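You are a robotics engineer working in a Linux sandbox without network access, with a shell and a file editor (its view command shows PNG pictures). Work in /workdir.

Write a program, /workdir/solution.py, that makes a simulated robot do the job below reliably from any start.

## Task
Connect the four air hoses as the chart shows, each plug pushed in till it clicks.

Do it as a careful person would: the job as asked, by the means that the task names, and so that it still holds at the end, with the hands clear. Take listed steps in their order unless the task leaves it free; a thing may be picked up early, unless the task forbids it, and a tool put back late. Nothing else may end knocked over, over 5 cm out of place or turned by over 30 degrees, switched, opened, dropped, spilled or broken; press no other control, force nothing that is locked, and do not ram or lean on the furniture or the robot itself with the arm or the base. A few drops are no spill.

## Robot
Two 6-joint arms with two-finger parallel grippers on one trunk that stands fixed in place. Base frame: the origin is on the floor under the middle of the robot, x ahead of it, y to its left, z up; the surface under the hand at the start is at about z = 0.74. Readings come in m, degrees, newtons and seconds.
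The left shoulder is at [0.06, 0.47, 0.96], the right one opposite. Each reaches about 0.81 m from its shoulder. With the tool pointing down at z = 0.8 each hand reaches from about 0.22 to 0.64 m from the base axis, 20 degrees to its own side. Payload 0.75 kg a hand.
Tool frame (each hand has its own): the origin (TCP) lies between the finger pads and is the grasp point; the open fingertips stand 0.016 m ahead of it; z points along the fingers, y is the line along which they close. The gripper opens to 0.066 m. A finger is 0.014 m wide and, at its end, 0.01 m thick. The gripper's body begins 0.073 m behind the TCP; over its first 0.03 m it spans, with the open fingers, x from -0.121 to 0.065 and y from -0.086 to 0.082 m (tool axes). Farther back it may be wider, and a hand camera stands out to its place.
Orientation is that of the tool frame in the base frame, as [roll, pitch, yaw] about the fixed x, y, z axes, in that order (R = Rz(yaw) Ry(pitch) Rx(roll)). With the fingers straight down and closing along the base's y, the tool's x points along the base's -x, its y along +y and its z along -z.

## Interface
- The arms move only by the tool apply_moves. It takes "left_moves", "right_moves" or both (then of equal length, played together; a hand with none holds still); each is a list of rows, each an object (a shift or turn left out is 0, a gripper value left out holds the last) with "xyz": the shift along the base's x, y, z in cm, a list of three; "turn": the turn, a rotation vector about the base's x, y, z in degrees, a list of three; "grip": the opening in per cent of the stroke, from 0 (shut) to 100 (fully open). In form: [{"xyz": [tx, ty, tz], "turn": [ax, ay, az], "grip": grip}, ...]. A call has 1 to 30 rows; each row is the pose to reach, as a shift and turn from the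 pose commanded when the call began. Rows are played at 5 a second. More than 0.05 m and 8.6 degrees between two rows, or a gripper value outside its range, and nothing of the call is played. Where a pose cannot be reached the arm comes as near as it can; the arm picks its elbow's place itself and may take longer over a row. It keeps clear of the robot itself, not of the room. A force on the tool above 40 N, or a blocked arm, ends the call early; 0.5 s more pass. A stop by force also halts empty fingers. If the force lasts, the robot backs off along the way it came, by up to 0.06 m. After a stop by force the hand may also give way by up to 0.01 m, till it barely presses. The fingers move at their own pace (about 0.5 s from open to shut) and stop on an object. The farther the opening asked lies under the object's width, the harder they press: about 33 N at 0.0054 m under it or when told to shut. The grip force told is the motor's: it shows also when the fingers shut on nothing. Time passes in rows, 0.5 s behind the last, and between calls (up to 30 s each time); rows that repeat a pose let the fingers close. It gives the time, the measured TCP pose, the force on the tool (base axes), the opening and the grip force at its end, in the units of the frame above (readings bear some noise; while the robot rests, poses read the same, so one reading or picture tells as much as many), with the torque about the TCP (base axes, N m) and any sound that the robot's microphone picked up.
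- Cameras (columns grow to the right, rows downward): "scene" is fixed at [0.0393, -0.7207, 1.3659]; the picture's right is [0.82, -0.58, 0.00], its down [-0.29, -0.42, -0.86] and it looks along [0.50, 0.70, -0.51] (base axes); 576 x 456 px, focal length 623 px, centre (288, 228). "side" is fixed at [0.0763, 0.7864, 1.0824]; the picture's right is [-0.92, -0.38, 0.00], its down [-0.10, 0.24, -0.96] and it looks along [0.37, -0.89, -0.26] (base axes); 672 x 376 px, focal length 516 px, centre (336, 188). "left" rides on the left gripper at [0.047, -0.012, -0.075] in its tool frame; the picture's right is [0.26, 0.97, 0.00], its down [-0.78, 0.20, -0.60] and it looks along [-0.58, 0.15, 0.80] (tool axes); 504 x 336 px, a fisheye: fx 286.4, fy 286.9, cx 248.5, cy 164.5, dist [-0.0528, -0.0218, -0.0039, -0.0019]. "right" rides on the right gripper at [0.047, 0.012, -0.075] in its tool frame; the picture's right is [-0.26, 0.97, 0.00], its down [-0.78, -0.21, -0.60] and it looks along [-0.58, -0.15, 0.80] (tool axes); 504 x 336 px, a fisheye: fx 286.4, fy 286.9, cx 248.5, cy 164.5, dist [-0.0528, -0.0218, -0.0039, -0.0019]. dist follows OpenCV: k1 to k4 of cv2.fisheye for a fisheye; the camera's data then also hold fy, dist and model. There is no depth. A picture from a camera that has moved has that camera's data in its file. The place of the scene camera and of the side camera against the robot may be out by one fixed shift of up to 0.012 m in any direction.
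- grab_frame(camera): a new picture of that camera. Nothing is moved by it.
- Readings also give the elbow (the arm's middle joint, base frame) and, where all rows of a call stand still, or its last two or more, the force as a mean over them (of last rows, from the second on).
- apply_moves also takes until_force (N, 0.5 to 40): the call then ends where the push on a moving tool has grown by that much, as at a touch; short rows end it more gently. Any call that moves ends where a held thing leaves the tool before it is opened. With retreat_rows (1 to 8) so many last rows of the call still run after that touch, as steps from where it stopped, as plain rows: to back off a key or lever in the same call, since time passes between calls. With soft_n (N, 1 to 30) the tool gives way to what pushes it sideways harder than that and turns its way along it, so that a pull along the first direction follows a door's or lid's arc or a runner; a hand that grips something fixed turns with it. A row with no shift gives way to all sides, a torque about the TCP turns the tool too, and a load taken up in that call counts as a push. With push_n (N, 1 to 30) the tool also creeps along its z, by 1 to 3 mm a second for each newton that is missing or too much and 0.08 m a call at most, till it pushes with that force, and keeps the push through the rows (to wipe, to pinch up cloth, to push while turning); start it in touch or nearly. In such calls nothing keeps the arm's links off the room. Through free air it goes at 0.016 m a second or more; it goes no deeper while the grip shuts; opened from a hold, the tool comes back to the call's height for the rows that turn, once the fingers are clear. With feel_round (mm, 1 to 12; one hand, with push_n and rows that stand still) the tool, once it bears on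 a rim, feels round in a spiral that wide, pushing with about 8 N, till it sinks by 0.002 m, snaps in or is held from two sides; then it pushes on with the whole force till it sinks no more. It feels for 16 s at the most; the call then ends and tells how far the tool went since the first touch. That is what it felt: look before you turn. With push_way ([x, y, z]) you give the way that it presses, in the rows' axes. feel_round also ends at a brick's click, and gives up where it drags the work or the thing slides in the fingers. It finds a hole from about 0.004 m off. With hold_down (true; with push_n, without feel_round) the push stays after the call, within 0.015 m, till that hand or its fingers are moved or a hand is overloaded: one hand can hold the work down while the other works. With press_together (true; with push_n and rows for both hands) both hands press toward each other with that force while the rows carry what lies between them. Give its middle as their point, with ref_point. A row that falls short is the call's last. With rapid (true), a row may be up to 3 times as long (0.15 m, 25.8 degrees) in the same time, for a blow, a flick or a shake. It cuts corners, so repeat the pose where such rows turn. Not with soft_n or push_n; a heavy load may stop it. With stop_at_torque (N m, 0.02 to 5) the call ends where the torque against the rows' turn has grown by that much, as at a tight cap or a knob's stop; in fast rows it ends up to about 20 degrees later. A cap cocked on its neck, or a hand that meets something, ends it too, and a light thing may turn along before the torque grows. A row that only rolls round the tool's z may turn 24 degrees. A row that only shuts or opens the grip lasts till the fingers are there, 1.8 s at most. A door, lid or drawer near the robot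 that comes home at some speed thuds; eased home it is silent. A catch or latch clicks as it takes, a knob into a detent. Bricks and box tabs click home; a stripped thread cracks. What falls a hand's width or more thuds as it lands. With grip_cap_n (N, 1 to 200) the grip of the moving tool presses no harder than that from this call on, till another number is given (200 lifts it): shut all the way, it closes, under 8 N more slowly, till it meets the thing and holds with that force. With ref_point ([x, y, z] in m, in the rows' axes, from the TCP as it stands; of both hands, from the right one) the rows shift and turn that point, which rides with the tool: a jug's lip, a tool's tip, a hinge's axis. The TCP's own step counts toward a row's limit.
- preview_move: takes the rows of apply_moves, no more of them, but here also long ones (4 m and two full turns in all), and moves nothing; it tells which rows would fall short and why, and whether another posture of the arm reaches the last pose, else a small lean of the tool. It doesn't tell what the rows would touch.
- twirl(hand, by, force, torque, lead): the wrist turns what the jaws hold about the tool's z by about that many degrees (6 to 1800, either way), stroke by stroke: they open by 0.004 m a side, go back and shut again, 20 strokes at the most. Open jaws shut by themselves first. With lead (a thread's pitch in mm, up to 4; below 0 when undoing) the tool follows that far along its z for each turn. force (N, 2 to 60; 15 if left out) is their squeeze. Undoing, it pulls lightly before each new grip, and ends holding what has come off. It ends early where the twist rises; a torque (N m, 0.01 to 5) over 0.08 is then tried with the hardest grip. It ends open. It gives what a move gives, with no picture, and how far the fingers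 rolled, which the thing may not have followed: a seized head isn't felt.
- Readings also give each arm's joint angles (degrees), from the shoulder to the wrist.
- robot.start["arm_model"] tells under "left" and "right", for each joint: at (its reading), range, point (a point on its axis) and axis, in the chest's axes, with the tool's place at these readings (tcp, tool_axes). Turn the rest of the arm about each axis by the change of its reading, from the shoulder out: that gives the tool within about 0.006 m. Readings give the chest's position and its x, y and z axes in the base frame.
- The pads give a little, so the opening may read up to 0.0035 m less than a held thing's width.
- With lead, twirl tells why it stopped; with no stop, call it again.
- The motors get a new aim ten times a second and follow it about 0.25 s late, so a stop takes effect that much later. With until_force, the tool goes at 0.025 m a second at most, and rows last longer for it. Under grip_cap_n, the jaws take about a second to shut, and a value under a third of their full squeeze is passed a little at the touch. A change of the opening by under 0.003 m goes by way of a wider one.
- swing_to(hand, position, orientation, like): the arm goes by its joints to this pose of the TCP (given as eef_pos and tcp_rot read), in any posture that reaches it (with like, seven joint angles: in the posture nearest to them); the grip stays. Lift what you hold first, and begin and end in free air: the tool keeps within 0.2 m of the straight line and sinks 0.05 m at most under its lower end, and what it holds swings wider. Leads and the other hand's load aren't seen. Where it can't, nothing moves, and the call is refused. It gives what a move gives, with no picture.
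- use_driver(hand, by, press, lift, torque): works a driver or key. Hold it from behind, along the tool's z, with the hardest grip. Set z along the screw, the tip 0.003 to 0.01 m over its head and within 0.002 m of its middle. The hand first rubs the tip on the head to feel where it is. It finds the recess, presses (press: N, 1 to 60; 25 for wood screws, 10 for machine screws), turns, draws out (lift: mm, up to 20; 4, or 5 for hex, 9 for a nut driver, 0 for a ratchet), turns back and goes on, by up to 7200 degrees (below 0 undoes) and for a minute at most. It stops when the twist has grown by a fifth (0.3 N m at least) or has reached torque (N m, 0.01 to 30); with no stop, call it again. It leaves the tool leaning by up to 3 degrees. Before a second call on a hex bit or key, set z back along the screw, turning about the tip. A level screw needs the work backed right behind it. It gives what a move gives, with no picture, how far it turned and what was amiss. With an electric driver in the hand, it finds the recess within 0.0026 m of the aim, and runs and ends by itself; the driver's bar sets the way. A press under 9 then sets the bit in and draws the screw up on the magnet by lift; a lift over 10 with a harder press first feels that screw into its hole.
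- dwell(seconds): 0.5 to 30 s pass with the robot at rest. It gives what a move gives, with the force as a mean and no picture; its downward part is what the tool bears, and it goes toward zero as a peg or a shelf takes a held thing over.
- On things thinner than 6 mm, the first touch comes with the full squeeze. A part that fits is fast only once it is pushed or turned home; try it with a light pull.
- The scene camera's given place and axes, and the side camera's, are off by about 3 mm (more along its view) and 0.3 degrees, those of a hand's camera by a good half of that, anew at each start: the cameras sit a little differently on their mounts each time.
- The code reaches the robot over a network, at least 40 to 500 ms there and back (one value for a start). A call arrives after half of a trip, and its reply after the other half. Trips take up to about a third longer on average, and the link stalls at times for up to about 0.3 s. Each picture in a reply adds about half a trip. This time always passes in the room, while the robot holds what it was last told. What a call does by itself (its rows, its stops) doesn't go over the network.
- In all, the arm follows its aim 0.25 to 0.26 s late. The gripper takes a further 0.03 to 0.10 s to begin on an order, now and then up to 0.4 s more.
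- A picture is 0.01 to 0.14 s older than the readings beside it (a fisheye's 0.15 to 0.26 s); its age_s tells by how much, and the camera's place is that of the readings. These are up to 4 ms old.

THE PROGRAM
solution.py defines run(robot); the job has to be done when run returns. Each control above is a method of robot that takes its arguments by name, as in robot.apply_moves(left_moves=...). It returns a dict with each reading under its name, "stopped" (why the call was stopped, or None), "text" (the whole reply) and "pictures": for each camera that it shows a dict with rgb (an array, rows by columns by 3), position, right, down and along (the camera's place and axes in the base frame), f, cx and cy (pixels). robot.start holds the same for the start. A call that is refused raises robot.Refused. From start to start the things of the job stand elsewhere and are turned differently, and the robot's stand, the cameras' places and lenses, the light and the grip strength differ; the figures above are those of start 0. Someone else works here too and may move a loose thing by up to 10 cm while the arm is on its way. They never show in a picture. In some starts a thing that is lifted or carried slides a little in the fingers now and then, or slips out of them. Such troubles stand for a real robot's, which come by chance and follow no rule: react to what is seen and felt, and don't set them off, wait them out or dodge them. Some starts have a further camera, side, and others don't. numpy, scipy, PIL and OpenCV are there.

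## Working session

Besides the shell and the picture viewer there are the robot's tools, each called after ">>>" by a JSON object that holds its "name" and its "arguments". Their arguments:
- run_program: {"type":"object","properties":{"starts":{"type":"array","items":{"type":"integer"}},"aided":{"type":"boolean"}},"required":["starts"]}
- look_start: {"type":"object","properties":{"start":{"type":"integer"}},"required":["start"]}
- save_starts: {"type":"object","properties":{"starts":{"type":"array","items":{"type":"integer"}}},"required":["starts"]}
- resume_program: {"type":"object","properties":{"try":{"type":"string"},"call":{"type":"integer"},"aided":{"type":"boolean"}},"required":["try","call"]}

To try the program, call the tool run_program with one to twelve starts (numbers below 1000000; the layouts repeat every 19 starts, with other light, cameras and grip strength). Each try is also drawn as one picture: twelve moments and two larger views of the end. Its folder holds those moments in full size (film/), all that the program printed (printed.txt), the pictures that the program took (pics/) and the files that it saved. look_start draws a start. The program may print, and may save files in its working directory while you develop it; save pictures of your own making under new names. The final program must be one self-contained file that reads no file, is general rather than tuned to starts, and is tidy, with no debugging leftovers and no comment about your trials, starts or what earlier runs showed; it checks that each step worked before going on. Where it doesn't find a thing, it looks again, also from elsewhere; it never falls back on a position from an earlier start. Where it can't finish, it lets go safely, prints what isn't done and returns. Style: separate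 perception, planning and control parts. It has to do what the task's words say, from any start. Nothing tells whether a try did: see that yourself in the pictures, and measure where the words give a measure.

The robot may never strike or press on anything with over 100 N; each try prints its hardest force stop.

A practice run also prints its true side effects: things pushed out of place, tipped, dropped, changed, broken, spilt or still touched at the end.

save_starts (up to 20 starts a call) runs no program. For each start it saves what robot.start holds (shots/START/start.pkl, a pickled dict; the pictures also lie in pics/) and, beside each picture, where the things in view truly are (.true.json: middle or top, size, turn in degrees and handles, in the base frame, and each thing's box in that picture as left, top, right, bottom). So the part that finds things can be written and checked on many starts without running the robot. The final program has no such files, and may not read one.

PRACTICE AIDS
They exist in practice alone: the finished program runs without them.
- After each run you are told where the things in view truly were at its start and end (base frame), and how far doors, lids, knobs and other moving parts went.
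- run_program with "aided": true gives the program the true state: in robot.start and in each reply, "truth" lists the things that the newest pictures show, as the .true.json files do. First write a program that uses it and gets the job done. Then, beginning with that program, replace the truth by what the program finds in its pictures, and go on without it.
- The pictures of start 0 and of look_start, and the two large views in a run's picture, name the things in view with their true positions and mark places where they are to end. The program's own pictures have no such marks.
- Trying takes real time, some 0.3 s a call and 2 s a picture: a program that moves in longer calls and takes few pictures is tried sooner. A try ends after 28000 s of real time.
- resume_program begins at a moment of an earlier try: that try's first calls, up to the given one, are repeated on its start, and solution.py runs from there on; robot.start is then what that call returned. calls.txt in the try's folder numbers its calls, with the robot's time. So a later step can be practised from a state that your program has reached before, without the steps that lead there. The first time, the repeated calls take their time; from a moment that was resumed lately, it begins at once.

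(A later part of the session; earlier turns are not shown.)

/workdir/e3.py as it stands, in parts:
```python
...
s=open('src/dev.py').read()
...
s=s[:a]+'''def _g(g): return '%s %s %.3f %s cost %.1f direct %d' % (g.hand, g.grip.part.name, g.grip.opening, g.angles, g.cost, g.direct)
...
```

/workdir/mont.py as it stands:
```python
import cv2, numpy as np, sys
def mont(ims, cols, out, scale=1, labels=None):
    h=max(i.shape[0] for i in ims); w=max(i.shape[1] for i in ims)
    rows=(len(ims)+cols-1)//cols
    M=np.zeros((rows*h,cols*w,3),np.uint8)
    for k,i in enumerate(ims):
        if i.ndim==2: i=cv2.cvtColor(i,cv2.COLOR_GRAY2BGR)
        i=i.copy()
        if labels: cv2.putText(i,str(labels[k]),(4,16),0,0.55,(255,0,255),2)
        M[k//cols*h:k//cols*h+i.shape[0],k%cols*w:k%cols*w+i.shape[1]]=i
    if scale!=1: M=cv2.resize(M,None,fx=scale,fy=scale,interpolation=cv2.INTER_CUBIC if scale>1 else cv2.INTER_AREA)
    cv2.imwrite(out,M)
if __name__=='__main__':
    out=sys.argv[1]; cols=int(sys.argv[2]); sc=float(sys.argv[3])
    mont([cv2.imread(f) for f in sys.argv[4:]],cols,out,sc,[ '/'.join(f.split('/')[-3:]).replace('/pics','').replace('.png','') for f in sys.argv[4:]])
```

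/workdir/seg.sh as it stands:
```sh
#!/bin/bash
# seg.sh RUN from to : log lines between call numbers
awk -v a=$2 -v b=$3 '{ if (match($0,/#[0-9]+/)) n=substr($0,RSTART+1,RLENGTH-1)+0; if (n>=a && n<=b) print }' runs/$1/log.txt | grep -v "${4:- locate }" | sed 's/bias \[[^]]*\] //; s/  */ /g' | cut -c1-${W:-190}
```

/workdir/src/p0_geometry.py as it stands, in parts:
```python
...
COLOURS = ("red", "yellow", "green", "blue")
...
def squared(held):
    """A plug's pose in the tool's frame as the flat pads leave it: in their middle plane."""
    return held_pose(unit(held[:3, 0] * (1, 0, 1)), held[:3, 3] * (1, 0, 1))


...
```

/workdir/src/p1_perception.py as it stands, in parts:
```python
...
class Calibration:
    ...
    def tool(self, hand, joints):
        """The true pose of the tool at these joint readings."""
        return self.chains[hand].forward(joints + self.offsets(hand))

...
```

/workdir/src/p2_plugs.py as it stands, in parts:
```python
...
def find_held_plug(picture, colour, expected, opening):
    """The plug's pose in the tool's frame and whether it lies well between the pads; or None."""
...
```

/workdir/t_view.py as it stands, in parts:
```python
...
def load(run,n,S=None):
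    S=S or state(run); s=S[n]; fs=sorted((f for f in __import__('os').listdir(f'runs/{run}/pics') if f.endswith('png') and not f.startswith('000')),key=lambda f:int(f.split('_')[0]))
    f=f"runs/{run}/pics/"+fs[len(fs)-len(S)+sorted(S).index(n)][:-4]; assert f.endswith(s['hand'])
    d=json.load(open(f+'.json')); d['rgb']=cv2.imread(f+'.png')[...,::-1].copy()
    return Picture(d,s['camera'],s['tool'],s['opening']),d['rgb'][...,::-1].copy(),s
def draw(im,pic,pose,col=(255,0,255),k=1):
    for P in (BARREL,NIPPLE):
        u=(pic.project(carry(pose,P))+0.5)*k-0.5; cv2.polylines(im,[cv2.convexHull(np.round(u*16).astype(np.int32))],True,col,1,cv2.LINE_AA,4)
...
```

```bash
cd /workdir && W=170 ./seg.sh 016_start39 308 350 | grep -v " plugs "; grep "heard\|PORTS" runs/016_start43/log.txt | sed 's/np.float64//g' | tail -n 22 | tr -s ' ' | tr '\n' ';'; echo; for r in 43 39; do grep "^STEP\|^!!\|LAY" runs/016_start$r/log.txt | grep -v "press_seated\|pull" | cut -c1-135; done
```

```text
 #308 l t=555 [464.82 77.01 830.91] miss [ 0.52 -1.23 1.27] F [ 8.6 -11.9 -5.9] w 0.0265
!! press_seated 5 (0.4929 0.0350 0.7800) yaw 0.4 pitch 0.0
 #309 l t=556 [453.95 31.92 848.48] miss [-0.86 -2.85 0.66] F [-7.7 11.7 1.9] w 0.0296
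 #310 l t=558 [477.29 36.09 808.21] miss [1.35 1.19 0.13] F [-6.3 9.7 3.1] w 0.0296
 #311 l t=560 [484.46 33.73 790.18] miss [-0.87 -1.23 -0.24] F [-8.6 12.7 2.2] w 0.0296
 #312 grip 0 0.0155 F [-1.6 -0.6 5. ] (0.4846 0.0334 0.7900) yaw -179.7 pitch -27.9
 #313 press 9 miss [ 2.43 -1.26 -0.53] [ 0.27 0.05 -0.02] lack [-2.1 -1.11 0.08 -1.24 -0.46 0.65] F [-9.6 5.8 2. ] w 0.0155
 #314 press 14 miss [-0.47 -1.28 -0.73] [ 0.27 0.05 -0.02] lack [-3.51 -0.82 -0.83 -1.49 -0.37 0.15] F [-17.6 10.3 3.5] w 0.0155
 #315 press 19 miss [-0.4 -1.11 -0.74] [ 0.12 0.16 -0.1 ] lack [-4.66 -0.99 -0.75 -2.06 -0.81 0.2 ] F [-16.4 3.1 3. ] w 0.0154
 #316 press 24 miss [-0.39 -1.18 -0.85] [ 0.17 0.05 -0.02] lack [-5.84 -1.03 -1.01 -2.38 -0.81 0.14] F [-25.6 10.6 4.1] w 0.0154
 #317 press 0 miss [-0.08 -1.03 -0.39] [ 0.11 -0.15 0.23] lack [-0.18 -1.62 0.02 -0.09 0.11 0.38] F [ 1.4 -3.4 -2.4] w 0.0154
 #318 l t=571 [481.32 35.31 790.16] miss [ 5.64 0.41 -0.26] F [ 20.9 -24.7 -11.8] w 0.0154
 #319 press 0 miss [-3.76 -0.34 1.22] [ 0.09 -0.06 0.39] lack [-0.42 -0.89 -1.08 0. 0.26 0.13] F [-9.3 13.2 -1. ] w 0.0155
!! pull True [ 9.78 -0.54 1.26]
 PUSH True [ 9.78 -0.54 1.26]
 #320 grip 0.0265 0.0265 F [-5.4 6.7 -0.5] (0.4842 0.0369 0.7916) yaw -179.5 pitch -28.0
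 #321 l t=576 [463.89 36.69 830.83] miss [ 0.88 -0.11 -0.54] F [ 9.7 -13.4 -6. ] w 0.0265
 #322 l t=578 [407.22 198.95 891.18] miss [ 0.95 -1.06 1.18] F [ 7. -7.9 -3.4] w 0.0655
 #323 PORTS {2: np.float64(14.4), 1: np.float64(13.7)}
!! press_seated 2 (0.4923 0.1670 0.7800) yaw 0.4 pitch 0.0
 #324 l t=580 [454.37 166.12 849.23] miss [ 0.13 -0.65 1.41] F [-6.8 7. 1.8] w 0.0299
 #325 l t=582 [475.33 168.4 806.8 ] miss [-0.04 1.5 -1.28] F [-6.7 6.1 4.1] w 0.0299
 #326 l t=584 [485.67 166.75 790.49] miss [ 0.92 -0.21 0.06] F [-6.7 5.8 4.3] w 0.0299
 #327 grip 0 0.0153 F [-5.1 2.3 5. ] (0.4865 0.1660 0.7906) yaw -179.0 pitch -28.2
 #328 press 9 miss [ 5.19 -0.8 -0.1 ] [ 0.11 -0.5 -0.59] lack [-1.15 -1.02 -0.27 -0.67 -0.18 0.13] F [-2.4 -4.4 2.8] w 0.0153
 #329 press 14 miss [ 2.39 -0.64 -0.09] [ 0.11 -0.41 -0.07] lack [-2.17 -0.81 -1.06 -0.84 -0.21 0.26] F [-14.2 5.7 2. ] w 0.0153
 #330 press 19 miss [ 2.49 -0.78 -0.17] [ 0.12 -0.3 -0.41] lack [-2.97 -0.93 -1.17 -1.44 -0.4 0.2 ] F [-18.2 4.6 3.6] w 0.0153
 #331 press 24 miss [ 2.58 -0.68 -0.18] [ 0.07 -0.31 -0.33] lack [-3.79 -1.04 -1.36 -1.75 -0.58 0.27] F [-24. 7.8 3.4] w 0.0153
 #332 press 0 miss [ 2.36 -0.86 0.08] [-0.03 -0.4 -0.33] lack [ 0.18 -1.44 0.11 0.25 0.03 -0.2 ] F [ 6.1 -6.3 -4.4] w 0.0153
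 PUSH True [16.42 -0.7 0.33]
 #333 grip 0.026299999999999997 0.0265 F [ 0.2 -0.2 -3.2] (0.4843 0.1667 0.7895) yaw -179.2 pitch -27.8
 #334 l t=595 [464.36 165.11 829.09] miss [ 1.04 -1.36 -0.18] F [ 8.1 -7.4 -6.2] w 0.0265
!! press_seated 1 (0.4909 0.2730 0.7800) yaw 0.4 pitch 0.0
 #335 l t=597 [454.5 273.58 848.23] miss [1.65 0.82 0.42] F [ 8. -6. -4.4] w 0.0304
 #336 l t=598 [474.23 272.11 808.19] miss [ 0.25 -0.78 0.1 ] F [-5.8 3. 4.5] w 0.0304
 #337 l t=600 [482.26 271.44 790.72] miss [-1.11 -1.51 0.3 ] F [-6.1 3.8 5.7] w 0.0304
 #338 grip 0 0.0156 F [-8.6 3.2 4.9] (0.4826 0.2717 0.7906) yaw -179.6 pitch -27.9
 #339 press 9 miss [ 2.6 -0.63 -0.14] [ 0.2 -0.35 -0.34] lack [-1.18 -0.81 -0.61 -0.19 -0.59 -0.68] F [-8. 0.3 4.3] w 0.0155
 #340 press 14 miss [-0.06 -0.13 -0.38] [ 0.35 -0.09 0.28] lack [-1.73 -0.62 -1.42 -0.86 -0.51 0.29] F [-20.7 4.1 8.3] w 0.0155
 #341 press 19 miss [ 0.05 -0.03 -0.36] [ 0.41 -0.08 0.02] lack [-2.23 -0.72 -1.71 -1.16 -0.57 0.15] F [-24. 5.9 8.5] w 0.0154
 #342 press 24 miss [ 0.14 -0.03 -0.47] [ 0.36 -0.07 -0.24] lack [-2.79 -0.85 -1.95 -1.37 -0.76 -0.13] F [-25.5 3.9 9.4] w 0.0154
 #343 press 0 miss [-0.35 0.1 0.05] [0.41 0.1 0.37] lack [-0.01 -0.97 -0.21 -0.88 -0.05 1.06] F [ 3.8 -2.1 -4.6] w 0.0154
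 #344 l t=609 [475.27 273.36 790.45] miss [0.98 0.47 0.02] F [11.2 -6.4 -8.4] w 0.0154
!! pull False [ 5.67 -0.07 0.21]
 PUSH False [ 5.67 -0.07 0.21]
 #345 heard: pop
 #345 l t=611 [450.6 273.44 789.74] miss [-1.06 0.69 -0.69] F [ 8.5 -5.3 -7.7] w 0.0154
 #346 held [-1.95 0.66 12.33] lean 28.9 yaw 0.4 firm True snared False w 0.0154
 #347 l t=614 [451.53 272.72 827.87] miss [ 0.01 0.61 -1.98] F [ 3.7 -2.9 1.4] w 0.0154
 #348 l t=615 [451.88 270.7 790.98] miss [ 0.35 -1.4 1.12] F [ 1.2 -0.7 2.6] w 0.0154
 #349 held [-1.72 0.55 11.87] lean 29.4 yaw 0.6 firm True snared False w 0.0154
 SIGHT (array([-18.06, -1.33, 1.23]), 0)
 #350 l t=617 [463.4 270.93 791.03] miss [ 0.53 -1.36 1.02] F [-6.2 3.8 3. ] w 0.0154
 #100 PORTS {7: (12.6)}; #156 heard: snap; #160 PORTS {0: (13.7)}; #182 heard: snap; #186 PORTS {3: (14.1)}; #207 heard: snap; #211 PORTS {6: (14.2)}; #267 heard: snap; #271 PORTS {4: (13.9)}; #290 heard: snap; #294 PORTS {5: (13.5)}; #391 heard: snap; #395 PORTS {2: (14.0)}; #397 PORTS {2: (14.8), 3: (14.1), 4: (13.4), 5: (14.1)}; #448 PORTS {6: (14.8), 7: (13.6)}; #470 heard: pop; #480 heard: snap; #486 PORTS {0: (13.9), 1: (12.9)}; #508 heard: pop; #518 heard: snap;!! Not sure: the green plug in port 4 from the left wasn't heard to click.;!! Not sure: the red plug in port 6 from the left wasn't heard to click.;
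STEP #39 ('red', 1, '(0.4815 0.1678 0.7480) yaw -113.1 pitch -0.3', "left barrel's ends 0.037 (28, 0, 90) cost 6.0 direct 0")
  LAY (0.3763 0.2400 0.7480) yaw -149.5 pitch 0.0 doubtful False
STEP #53 ('red', 1, '(0.3786 0.2358 0.7480) yaw -160.2 pitch 0.1', 'left barrel 0.031 (22, 0, 0) cost 0.3 direct 1')
STEP #78 ('green', 7, '(0.4474 -0.0999 0.7481) yaw 75.0 pitch 0.2', 'right barrel 0.031 (35, 0, 0) cost 0.3 direct 1')
STEP #104 ('blue', 0, '(0.3632 0.1232 0.7477) yaw -50.4 pitch 0.0', 'left barrel 0.031 (16, 0, 0) cost 0.6 direct 1')
!! Setback: the blue plug can't be put in as it is held.
  LAY (0.3904 0.0600 0.7480) yaw -54.4 pitch 0.0 doubtful False
STEP #123 ('red', 5, '(0.4558 0.2374 0.7479) yaw -7.4 pitch 0.0', 'left barrel 0.031 (28, 0, 0) cost 0.0 direct 1')
!! Setback: the red plug can't be put in as it is held.
  LAY (0.3905 0.2100 0.7480) yaw -78.5 pitch 0.0 doubtful False
STEP #139 ('blue', 0, '(0.3785 0.0828 0.7477) yaw -59.2 pitch -0.4', 'left barrel 0.031 (22, 0, 0) cost 1.9 direct 1')
STEP #163 ('green', 3, '(0.3926 -0.0898 0.7480) yaw 68.2 pitch -0.0', 'right barrel 0.031 (35, 0, 0) cost 1.2 direct 1')
STEP #189 ('yellow', 6, '(0.3373 -0.1656 0.7480) yaw 46.1 pitch -0.2', 'right barrel 0.031 (16, 0, 0) cost 0.6 direct 1')
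STEP #214 ('yellow', 2, '(0.2750 -0.0908 0.7480) yaw 102.6 pitch 0.3', 'right barrel 0.031 (28, 0, 0) cost 4.0 direct 0')
  LAY (0.3899 0.0600 0.7480) yaw 39.9 pitch 0.0 doubtful False
STEP #229 ('yellow', 2, '(0.3898 0.0589 0.7479) yaw 43.1 pitch -0.5', 'left barrel 0.031 (28, 0, 0) cost 0.0 direct 1')
!! Setback: the yellow plug can't be put in as it is held.
  LAY (0.3899 0.0600 0.7480) yaw 39.9 pitch 0.0 doubtful False
STEP #250 ('blue', 4, '(0.3273 0.0596 0.7478) yaw -75.3 pitch 2.0', 'left barrel 0.031 (28, 0, 0) cost 0.0 direct 1')
STEP #273 ('red', 5, '(0.4153 0.1728 0.7479) yaw -58.9 pitch 1.2', 'left barrel 0.031 (35, 0, 0) cost 1.4 direct 1')
STEP #296 ('yellow', 2, '(0.3925 0.0620 0.7478) yaw 42.8 pitch -1.0', 'left barrel 0.028 (22, 0, 0) cost 12.6 direct 1')
!! Setback: the yellow plug slipped out of the fingers.
STEP #307 ('yellow', 2, '(0.4056 0.0570 0.7478) yaw 45.5 pitch -0.5', 'left hose 0.020 (28, 0, 0) cost 12.1 direct 0')
!! Setback: the yellow plug isn't where it was.
STEP #316 ('yellow', 2, '(0.4079 0.0582 0.7478) yaw 49.4 pitch -0.2', 'left hose 0.020 (28, 0, 0) cost 12.1 direct 0')
!! Setback: the yellow plug doesn't stay where it is seen.
STEP #325 ('yellow', 2, '(0.4082 0.0579 0.7478) yaw 48.5 pitch -0.7', 'right hose 0.020 (28, 0, 0) cost 11.9 direct 0')
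  LAY (0.4149 0.1350 0.7480) yaw 39.2 pitch 0.0 doubtful False
STEP #338 ('yellow', 2, '(0.3801 0.0458 0.7479) yaw 101.5 pitch 0.4', "left barrel's ends 0.037 (28, 0, -90) cost 19.0 direct 0")
!! Setback: the yellow plug can't be put in as it is held.
  LAY (0.3827 0.0445 0.7480) yaw 0.9 pitch 0.0 doubtful False
STEP #356 ('yellow', 2, '(0.3726 0.0460 0.7480) yaw -11.7 pitch -0.3', 'left barrel 0.028 (28, -7, 0) cost 12.4 direct 1')
!! Setback: the yellow plug can't be put in as it is held.
  LAY (0.2999 0.0600 0.7480) yaw 70.9 pitch 0.0 doubtful False
STEP #374 ('yellow', 2, '(0.3057 0.0632 0.7481) yaw 29.8 pitch -0.4', 'left barrel 0.031 (22, 7, 0) cost 8.5 direct 1')
STEP #395 None
STEP #521 None
!! Not sure: the green plug in port 4 from the left wasn't heard to click.
!! Not sure: the red plug in port 6 from the left wasn't heard to click.
STEP #42 ('green', 7, '(0.4751 -0.0896 0.7485) yaw 87.2 pitch -0.1', 'right barrel 0.031 (22, -14, 0) cost 2.2 direct 1')
STEP #75 ('red', 1, '(0.4583 0.2373 0.7479) yaw -87.9 pitch -1.5', "left barrel's ends 0.037 (28, 0, 90) cost 6.0 direct 0")
  LAY (0.3617 0.3450 0.7480) yaw -134.5 pitch 0.0 doubtful False
STEP #90 ('red', 1, '(0.3619 0.3450 0.7479) yaw -137.9 pitch 0.4', 'left barrel 0.031 (28, 0, 0) cost 0.0 direct 1')
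STEP #113 ('blue', 0, '(0.3384 0.1847 0.7480) yaw -66.7 pitch 0.1', 'left barrel 0.031 (16, 0, 0) cost 0.6 direct 1')
STEP #138 ('yellow', 2, '(0.3673 0.0457 0.7479) yaw 86.5 pitch -0.0', 'left barrel 0.031 (16, 0, 0) cost 0.6 direct 1')
STEP #161 ('yellow', 6, '(0.4685 0.0525 0.7479) yaw -18.0 pitch -0.2', 'left barrel 0.031 (35, 0, 0) cost 1.2 direct 1')
STEP #184 ('blue', 4, '(0.2880 0.1652 0.7479) yaw -78.5 pitch 0.7', 'left barrel 0.028 (28, 0, 0) cost 5.2 direct 1')
STEP #207 ('red', 5, '(0.4565 0.2748 0.7479) yaw -2.1 pitch -0.1', 'left barrel 0.031 (28, 0, 0) cost 0.0 direct 1')
!! Setback: the red plug can't be put in as it is held.
  LAY (0.3912 0.2550 0.7480) yaw -74.7 pitch 0.0 doubtful False
STEP #222 ('green', 3, '(0.4259 -0.0979 0.7480) yaw 58.2 pitch -0.6', 'right barrel 0.031 (28, 0, 0) cost 4.0 direct 0')
  LAY (0.3913 0.0750 0.7480) yaw 44.7 pitch 0.0 doubtful False
STEP #237 ('green', 3, '(0.3900 0.0742 0.7480) yaw 49.7 pitch 0.0', 'left barrel 0.031 (28, 0, 0) cost 0.0 direct 1')
STEP #261 ('red', 5, '(0.3960 0.1704 0.7478) yaw -58.0 pitch 1.5', 'left barrel 0.028 (22, 0, 0) cost 7.1 direct 1')
STEP #282 None
STEP #410 None
!! Not sure: the green plug in port 4 from the left wasn't heard to click.
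!! Not sure: the red plug in port 6 from the left wasn't heard to click.
```

```bash
cd /workdir && grep -h -B4 "can't be put in\|slipped" runs/015*/log.txt runs/016*/log.txt | grep -v locate | grep "held\|grip 0 \|slipped" | sed 's/  */ /g' | cut -c1-130 | grep -v "^!! Setback: the .* can't"; W=170 ./seg.sh 016_start43 104 113; W=170 ./seg.sh 016_start43 296 304
```

```text
 #235 held [-2.09 0.68 8.42] lean 10.5 yaw 0.4 firm True w 0.0156
 #165 grip 0 0.0155 F [-3.6 -1.2 6.8] (0.4470 -0.2993 0.7633) yaw -175.1 pitch -35.6
 #167 held [-7.27 -0.21 22.26] lean 26.7 yaw -1.4 firm False w 0.0155
 #54 held [-2.44 0.08 17.38] lean 22.7 yaw 0.0 firm False w 0.0165
 #206 grip 0 0.0154 F [-4.8 2.4 6. ] (0.4489 0.2741 0.7623) yaw 178.0 pitch -28.3
 #208 held [-2.66 1.03 17.02] lean 27.3 yaw 0.6 firm False w 0.0154
 #157 held [-2.62 0.25 7.32] lean 10.3 yaw 0.3 firm True w 0.0155
 #225 held [-6.95 -0.18 10.78] lean 7.3 yaw 3.4 firm True w 0.0151
 #287 held [-12.29 -0.13 12.42] lean 8.4 yaw 3.2 firm False w 0.0155
 #213 grip 0 0.0153 F [-6.4 4.1 4. ] (0.4474 0.2744 0.7635) yaw 177.9 pitch -28.2
 #215 held [-1.45 0.92 17.83] lean 28.2 yaw 1.0 firm False snared True w 0.0153
 #115 held [-1.59 0.88 12.7 ] lean 8.6 yaw -0.5 firm True snared False w 0.0155
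 #129 grip 0 0.0156 F [-4.6 2.2 4.3] (0.4458 0.2365 0.7626) yaw 174.0 pitch -28.3
 #131 held [-9.6 0.48 17.51] lean 8.9 yaw -2.6 firm False snared True w 0.0156
 #243 held [-3.85 1.27 9.04] lean 3.3 yaw 0.5 firm True snared False w 0.0154
 #302 grip 0 0.014 F [-0.9 -0.4 14.5] (0.3887 0.0520 0.7708) yaw -135.7 pitch -22.3
!! Setback: the yellow plug slipped out of the fingers.
 #347 grip 0 0.0165 F [-4.9 7.1 3.6] (0.3774 0.0416 0.7624) yaw 177.5 pitch -27.8
 #349 held [ 3.74 3.01 14.34] lean 7.0 yaw 0.0 firm False snared False w 0.0165
 #367 held [-0.46 1.01 18.8 ] lean 29.0 yaw 1.2 firm False snared False w 0.0155
 #104 plugs y6 0.336 -0.164 0.748 48 l2.4; y2 0.290 -0.137 0.748 61 l2.4; g3 0.393 -0.090 0.748 67 l2.1 
STEP #104 ('blue', 0, '(0.3632 0.1232 0.7477) yaw -50.4 pitch 0.0', 'left barrel 0.031 (16, 0, 0) cost 0.6 direct 1')
 known g3 0.393 -0.090 0.748 67 l2.1; b0 0.363 0.123 0.748 -50 l2.5; b4 0.320 0.087 0.748 -50 l2.5; y6 0.336 -0.164 0.748 48 l2.4; y2 0.290 -0.137 0.748 61 l2.4; r5 0.450
 #105 l t=217 [349.11 141.87 820.43] miss [ 0.51 0.97 -0.36] F [ 0.3 -1.2 2.8] w 0.0311
 #106 plugs r5 0.450 0.237 0.748 -13 l0.2; b4 0.319 0.086 0.747 -50 l2.0; b0 0.362 0.123 0.748 -51 l2.4 
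 REGARD left barrel 0.031 (16, 0, 0) cost 0.6 direct 1 (0.3622 0.1235 0.7484) yaw -50.5 pitch -1.2 grip (0.3609 0.1250 0.7485) yaw -50.5 pitch -1.2
 #107 l t=220 [356.66 129.87 779. ] miss [ 1.02 -1.58 1.47] F [-3.5 4.8 5. ] w 0.0311
 #108 plugs r5 0.450 0.238 0.748 -12 l0.8; b4 0.319 0.088 0.749 -51 l1.8; b0 0.362 0.124 0.749 -50 l2.4 
 REGARD left barrel 0.031 (16, 0, 0) cost 0.6 direct 1 (0.3621 0.1240 0.7491) yaw -50.3 pitch -1.6 grip (0.3608 0.1256 0.7492) yaw -50.3 pitch -1.6
 #109 l t=223 [358.09 126.59 758.78] miss [-1.03 -0.99 0.47] F [-4.1 5.4 5. ] w 0.0311
 #110 grip 0 0.0155 F [-5.5 6.4 4.4] (0.3590 0.1262 0.7587) yaw 129.4 pitch -16.2
 #111 l t=226 [359.9 125.12 784.42] miss [ 0.92 -1.07 0.75] F [ 2.8 -4. -7.7] w 0.0155
 #112 held [-1.77 0.72 10.64] lean 18.2 yaw 0.0 firm True snared False w 0.0155
 #113 l t=231 [453.94 335.27 827.01] miss [ 0.16 -0.47 -2.55] F [ 7.5 -3.7 -5.3] w 0.0155
 #296 plugs y2 0.392 0.062 0.748 43 l2.5 
STEP #296 ('yellow', 2, '(0.3925 0.0620 0.7478) yaw 42.8 pitch -1.0', 'left barrel 0.028 (22, 0, 0) cost 12.6 direct 1')
 known y2 0.392 0.062 0.748 43 l2.5 stale []
 #297 l t=572 [368.46 39.55 821.85] miss [-0.51 -0.74 -0.4 ] F [-6.4 12.5 3. ] w 0.0274
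 #298 plugs y2 0.391 0.062 0.749 44 l2.4 
 REGARD left barrel 0.028 (22, 0, 0) cost 12.6 direct 1 (0.3913 0.0617 0.7486) yaw 43.9 pitch -0.5 grip (0.3898 0.0603 0.7486) yaw 43.9 pitch -0.5
 #299 l t=575 [381.28 52.7 781.6 ] miss [0.74 1.23 1.08] F [ 0.3 -1.2 3.1] w 0.0274
 #300 plugs y2 0.391 0.061 0.749 44 l2.3 
 REGARD left barrel 0.028 (22, 0, 0) cost 12.6 direct 1 (0.3911 0.0614 0.7493) yaw 43.8 pitch -0.4 grip (0.3896 0.0601 0.7493) yaw 43.8 pitch -0.4
 #301 l t=578 [385.1 52.05 771.3 ] miss [-0.83 -4.52 9.32] F [-5.3 6.3 13.8] w 0.0264
 #302 grip 0 0.014 F [-0.9 -0.4 14.5] (0.3887 0.0520 0.7708) yaw -135.7 pitch -22.3
 #303 l t=582 [389.51 50.92 797.25] miss [ 0.81 -1.14 1.43] F [ 1.9 -2.8 -5.6] w 0.007
!! Setback: the yellow plug slipped out of the fingers.
 #304 grip 0.018 0.0181 F [ 0.8 -0.5 -4.3] (0.3897 0.0507 0.7987) yaw -135.4 pitch -22.2
```

```bash
cd /workdir && python3 t_view.py 016_start43:109,113,127,131,234,238,300,356,364
```

```text
(no output)
```

View /workdir/v/a.png

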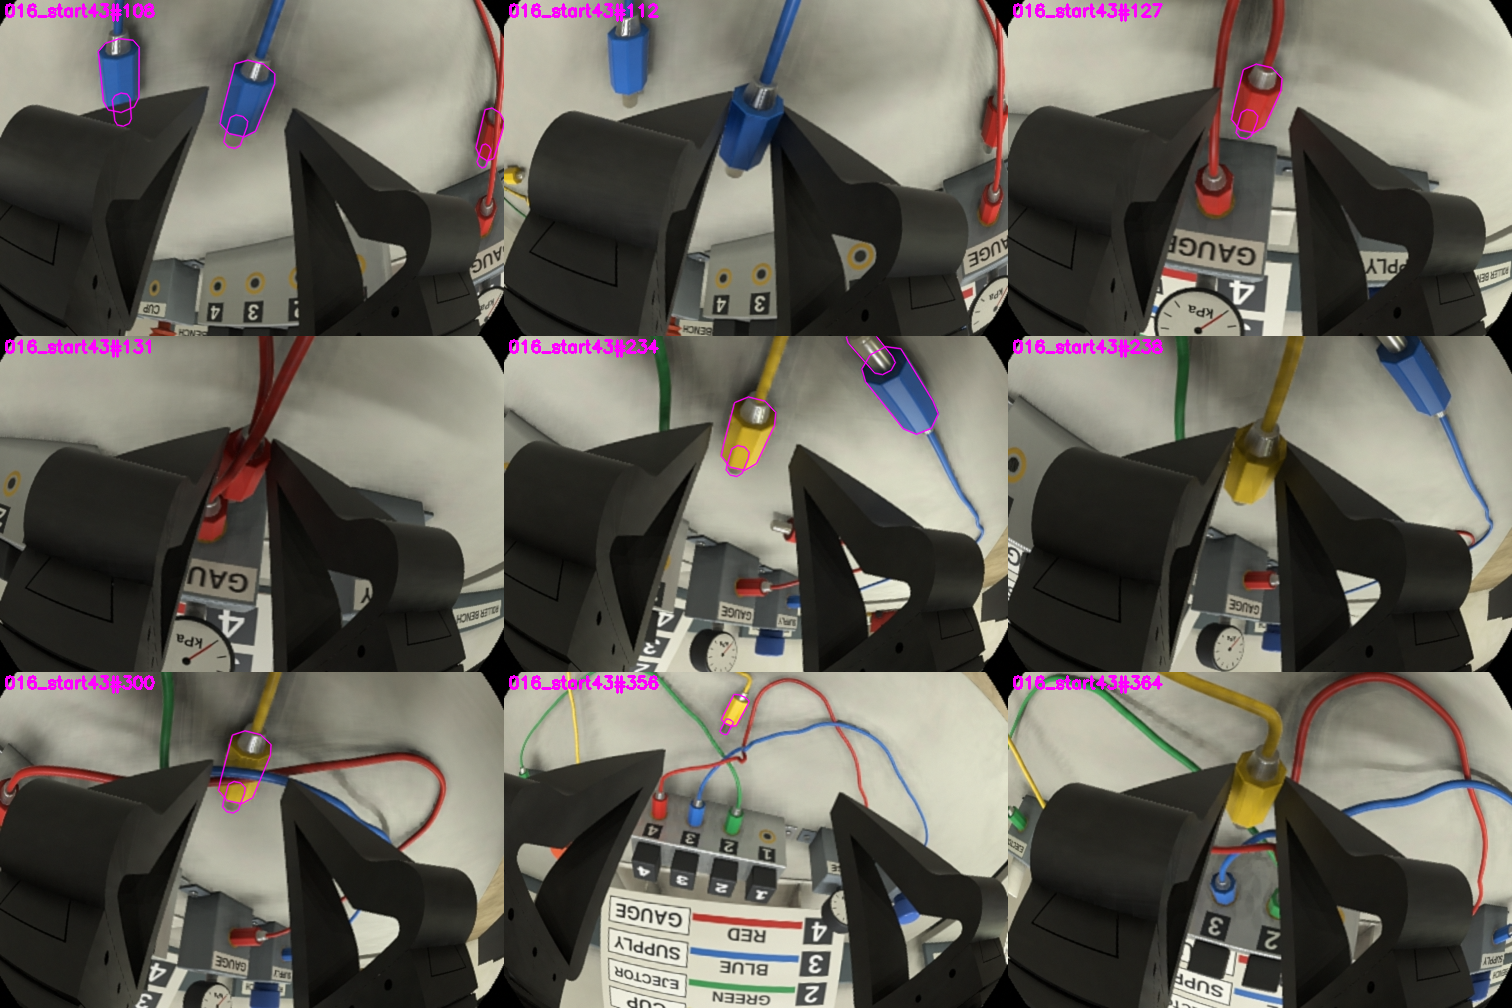

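```bash
cd /workdir && W=170 ./seg.sh 016_start43 113 116;  W=170 ./seg.sh 016_start43 235 244; W=170 ./seg.sh 015_start45 150 158;  W=170 ./seg.sh 015_start48 218 226
```

```text
 #113 l t=231 [453.94 335.27 827.01] miss [ 0.16 -0.47 -2.55] F [ 7.5 -3.7 -5.3] w 0.0155
 #114 l t=233 [453.6 336.19 791.02] miss [-0.19 0.45 1.46] F [ 0.5 -0.9 3.3] w 0.0155
 #115 held [-1.59 0.88 12.7 ] lean 8.6 yaw -0.5 firm True snared False w 0.0155
 SIGHT None
!! Setback: the blue plug can't be put in as it is held.
 LAY (0.3904 0.0600 0.7480) yaw -54.4 pitch 0.0 doubtful False
 #116 l t=240 [386.28 63.43 782.25] miss [-1.39 -0.45 0.49] F [-0.9 0. 3.1] w 0.0155
 #235 l t=462 [384.9 53.33 757.87] miss [ 0.47 -0.75 -0.58] F [-0.2 -0.7 5.3] w 0.0312
 #236 grip 0 0.0154 F [-0.7 -1.4 6.8] (0.3844 0.0538 0.7578) yaw -136.5 pitch -28.3
 #237 l t=465 [385.2 53.69 781.42] miss [ 0.82 -0.21 -1.38] F [ 7.2 -13.6 -7.6] w 0.0154
 #238 held [-2.24 0.84 10.36] lean 28.4 yaw 0.9 firm True snared False w 0.0154
 #239 l t=469 [452.3 117.15 887.86] miss [ 0.44 0.71 -0.19] F [ 8.9 -11.6 -4.4] w 0.0154
 #240 l t=471 [452.65 116.5 787.31] miss [ 0.78 0.06 -0.74] F [-0.3 0.3 4.2] w 0.0154
 #241 held [-2.18 0.83 10.12] lean 28.5 yaw 0.7 firm True snared False w 0.0154
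 SIGHT (array([-17.66, 0.22, -1.09]), 0)
 #242 l t=473 [462.36 114.8 789.41] miss [-0.94 -1.52 0.54] F [-7.2 7.1 1.9] w 0.0154
 #243 held [-3.85 1.27 9.04] lean 3.3 yaw 0.5 firm True snared False w 0.0154
 SIGHT None
!! Setback: the yellow plug can't be put in as it is held.
 LAY (0.3899 0.0600 0.7480) yaw 39.9 pitch 0.0 doubtful False
 #244 l t=478 [382.71 54.88 780.5 ] miss [-1.81 -0.73 0.08] F [ 0.6 -0.6 3.7] w 0.0153
 #150 grip 0 0.0155 F [-1.4 0.1 5.7] (0.3831 0.2007 0.7575) yaw -108.1 pitch -28.0
 #151 l t=306 [383.19 200.4 781.49] miss [-0.04 -0.29 -1. ] F [ 7.2 -9.1 -6.7] w 0.0155
 #152 held [-1.85 0.37 10.55] lean 29.0 yaw 0.6 firm True w 0.0155
 #153 l t=310 [448.42 118.19 888.08] miss [ 1.09 0.29 -0.25] F [ 2.1 -3.8 -6. ] w 0.0155
 #154 l t=313 [446.75 118.02 790.07] miss [-0.58 0.12 1.75] F [ 1.7 -1.3 4. ] w 0.0155
 #155 held [-1.69 0.25 9.93] lean 29.5 yaw 0.9 firm True w 0.0155
 SIGHT (array([-18.8 , 0.51, 1.95]), 0)
 #156 l t=315 [458.97 115.89 789.72] miss [ 0.45 -1.87 1.43] F [-4. 3.8 3.7] w 0.0155
 #157 held [-2.62 0.25 7.32] lean 10.3 yaw 0.3 firm True w 0.0155
 SIGHT None
!! Setback: the yellow plug can't be put in as it is held.
 LAY (0.4454 0.1800 0.7480) yaw 31.4 pitch 0.0 doubtful False
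 #158 l t=318 [436.16 177.14 778.8 ] miss [-2.71 1.2 -1.58] F [-1.8 0.5 3.8] w 0.0155
 #218 grip 0 0.0152 F [-4.8 -1.5 4.3] (0.3124 -0.2574 0.7586) yaw -114.2 pitch -28.0
 #219 r t=498 [ 309.97 -258.57 782.26] miss [-2.54 -1.28 -1.45] F [ 6.5 3.6 -5.1] w 0.0152
 #220 held [-0.68 -0.11 10.65] lean 28.7 yaw -1.3 firm True w 0.0152
 #221 r t=504 [ 451.59 -274.38 827.12] miss [ 0.34 -1.24 -1.89] F [-6.3 -5.8 2.5] w 0.0151
 #222 r t=506 [ 450.64 -273.26 788.84] miss [-0.62 -0.1 -0.17] F [-1.3 0.6 2.4] w 0.0151
 #223 held [-0.92 -0.2 11.32] lean 28.0 yaw -0.7 firm True w 0.0151
 SIGHT (array([-17.55, 0.02, -0.76]), 0)
 #224 r t=509 [ 460.55 -272.58 791.73] miss [-0.79 0.7 1.23] F [-4.5 -3.2 3.4] w 0.0151
 #225 held [-6.95 -0.18 10.78] lean 7.3 yaw 3.4 firm True w 0.0151
 SIGHT None
!! Setback: the yellow plug can't be put in as it is held.
 LAY (0.4047 0.0150 0.7480) yaw 69.0 pitch 0.0 doubtful False
 #226 r t=516 [400.96 8.63 780.75] miss [-1.28 0.13 0.33] F [1.6 2.2 3.3] w 0.0152
```

```bash
cd /workdir && cat > t_held.py <<'E'
from t_view import *
import re
def lean(h): return np.degrees(np.arctan2(h[2,0],-h[0,0]))
ims=[];lab=[]
for a in sys.argv[1:]:
    run,n,c=a.split(':'); n=int(n); pic,im,s=load(run,n); c={x[0]:x for x in COLOURS}[c]
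    r=find_held_plug(pic,c,squared(s['hold']),s['opening'])
    k=3; im=cv2.resize(im,None,fx=k,fy=k,interpolation=cv2.INTER_CUBIC)
    draw(im,pic,pic.tool@s['hold'],(255,255,0),k)
    if r: draw(im,pic,pic.tool@r[0],(255,0,255),k)
    ims.append(im[50*k:210*k,180*k:320*k]); lab.append('%s#%d %.0f>%.0f'%(run[2:],n,lean(s['hold']),lean(r[0]) if r else -99))
mont(ims,3,'v/a.png',1,lab)
E
python3 t_held.py 016_start43:115:b 016_start43:243:y 015_start45:157:y 015_start48:225:y 015_start48:287:y 015_start35:235:y; sed -n 140,260p src/p1_perception.py
```

```text
def fit_outline(picture, outline, expected, spread, reaches, start=None, faintest=0.035):
    """The pose at which a model's outline meets the picture's edges.

    outline(pose) gives points in the model's frame, their outward normals in the picture and
    the layers that they show in. spread is the covariance of the twist from the expected pose.
    A seventh unknown takes up the swelling of outlines by blur.
    """
    prior = np.zeros((7, 7))
    prior[:6, :6], prior[6, 6] = np.linalg.inv(spread), 1 / 0.25 ** 2
    state = np.r_[np.zeros(6) if start is None else twist_between(expected, start), 0.0]
    for reach in reaches:
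        points, normals, layers = outline(twisted(expected, state))
        pixels = picture.project(carry(twisted(expected, state), points))
        offsets, steepness = np.zeros((2, len(points)))
        for name in set(layers):
            rows = layers == name
            offsets[rows], steepness[rows] = find_edges(picture.layers[name], pixels[rows],
                                                        normals[rows], reach)
        found = steepness > faintest
        if found.sum() < 8:
            return None
        points, normals = points[found], normals[found]
        targets = pixels[found] + offsets[found, None] * normals

        def misses(trial):
            seen = picture.project(carry(twisted(expected, trial), points))
            return ((seen - targets) * normals).sum(axis=1) + trial[6]

        slopes = np.array([misses(state + 1e-5 * step) - misses(state) for step in np.eye(7)]).T / 1e-5
        for _ in range(4):
            miss = misses(state)
            weights = 1 / (1 + (miss / (0.25 * reach)) ** 2) / max(0.6, 0.3 * reach) ** 2
            data = (slopes.T * weights) @ slopes
            state = state - np.linalg.solve(data + prior, slopes.T @ (weights * miss) + prior @ state)
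    edges = int((np.abs(misses(state)) < 1).sum())
    information = data[:6, :6] - np.outer(data[6, :6], data[6, :6]) / (data[6, 6] + prior[6, 6])
    return Fit(twisted(expected, state), information, edges, edges / len(found))


# --- the fixture ----------------------------------------------------------------------

def face_edges():
    """Points on the edges of the ports and plates: place, outward direction, layer and port."""
    angles = np.arange(20) * np.pi / 10
    circle = np.c_[np.zeros(20), np.cos(angles), np.sin(angles)]
    edges = []
    for port, centre in enumerate(np.outer(PORT_Y, Y)):
        for radius, sign, layer in zip(RING_RADII, (1, -1, 1), ("brass", "brass", "dark")):
            edges += [(centre + radius * way, sign * way, layer, port) for way in circle]
        (half, low, high), layer = (NAME_PLATE, "light") if port in DEVICE_PORTS else (NUMBER_PLATE, "dark")
        for y in np.linspace(-0.8 * half, 0.8 * half, 10):
            edges += [(centre + (0, y, low), -Z, layer, port), (centre + (0, y, high), Z, layer, port)]
        for z in np.linspace(low + 0.003, high - 0.003, 5):
            edges += [(centre + (0, -half, z), -Y, layer, port), (centre + (0, half, z), Y, layer, port)]
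    return [np.array(column) for column in zip(*edges)]


FACE_EDGES = face_edges()


def fixture_silhouette(picture, fixture):
    """The pixels of the fixture, from a lying plug's height up."""
    lowest = (-np.inf, -np.inf, 2 * BARREL_RADIUS + 0.002 - PORT_HEIGHT)
    boxes = [(np.maximum(low, lowest), high) for low, high in FIXTURE_BOXES if high[2] > lowest[2]]
    return np.any([picture.silhouette(carry(fixture, list(itertools.product(*zip(*box)))))
                   for box in boxes], axis=0)


def fit_face(picture, expected, spread, taken, start=None):
    """The fixture's pose by the edges of its free ports and of its plates."""
    points, outward, layers, ports = FACE_EDGES
    usable = ~(np.isin(ports, list(taken)) & (points[:, 2] < 0.012))
    hoses = grown(picture.masks["red"] | picture.masks["green"] | picture.masks["blue"], 2)

    def outline(pose):
        pixels = picture.project(carry(pose, points))
        along = picture.project(carry(pose, points + 0.001 * np.cross(outward, X))) - pixels
        out = picture.project(carry(pose, points + 0.001 * outward)) - pixels
        normals = unit(along[:, ::-1] * (1, -1) + 1e-9)
        scale = (normals * out).sum(axis=1)
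        normals *= np.sign(scale)[:, None]
        keep = (usable & (np.abs(scale) > np.where(points[:, 2] < 0.012, 0.65, 0.4))
                & picture.shows(pixels + 2 * normals) & picture.shows(pixels - 2 * normals)
                & (sample(hoses.astype(np.float32), pixels) == 0))
        return points[keep], normals[keep], layers[keep]

    return fit_outline(picture, outline, expected, spread, (5, 3, 2, 2), start)


def find_rings(picture, near):
    """Pixels of brass rings, looked for on an upright plane through the point near."""
    ys, zs = np.meshgrid(np.arange(-0.55, 0.55, 0.001), np.arange(-0.12, 0.1, 0.001))
    grid = near + np.dstack([np.zeros_like(ys), ys, zs])
    brass = picture.flattened(picture.layers["brass"] / (picture.layers["light"] + 0.12), grid)
    best = np.zeros_like(brass)
    for scale in (0.7, 0.85, 1.0, 1.2):
        half = int(14 * scale)
        radius = np.hypot(*np.mgrid[-half:half + 1, -half:half + 1]) / scale
        ring = cv2.GaussianBlur(((radius > 6) & (radius < 10)).astype(np.float32), (0, 0), 1.2)
        ring -= ring.mean()
        padded = cv2.copyMakeBorder(brass, half, half, half, half, cv2.BORDER_CONSTANT)
        contrast = cv2.matchTemplate(padded, ring, cv2.TM_CCORR) / (ring ** 2).sum()
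        best = np.maximum(best, cv2.matchTemplate(padded, ring, cv2.TM_CCOEFF_NORMED) * (contrast > 0.12))
    peaks = (best == cv2.dilate(best, np.ones((15, 15)))) & (best > 0.62)
    return picture.project(grid[peaks])


def match_rings(picture, expected, spread, needed):
    """A rough pose of the fixture from the pattern of its rings, and how many rings agree."""
    rings = find_rings(picture, expected[:3, 3])
    prior = np.linalg.inv(spread)
    ports = np.outer(PORT_Y, Y)

    def seen(twist):
        return picture.project(carry(twisted(expected, twist), ports))

    def adjust(twist, port_rows, ring_rows):
        for _ in range(3):
            base = seen(twist)[port_rows]
            slopes = np.array([(seen(twist + 1e-5 * step)[port_rows] - base).ravel()
```

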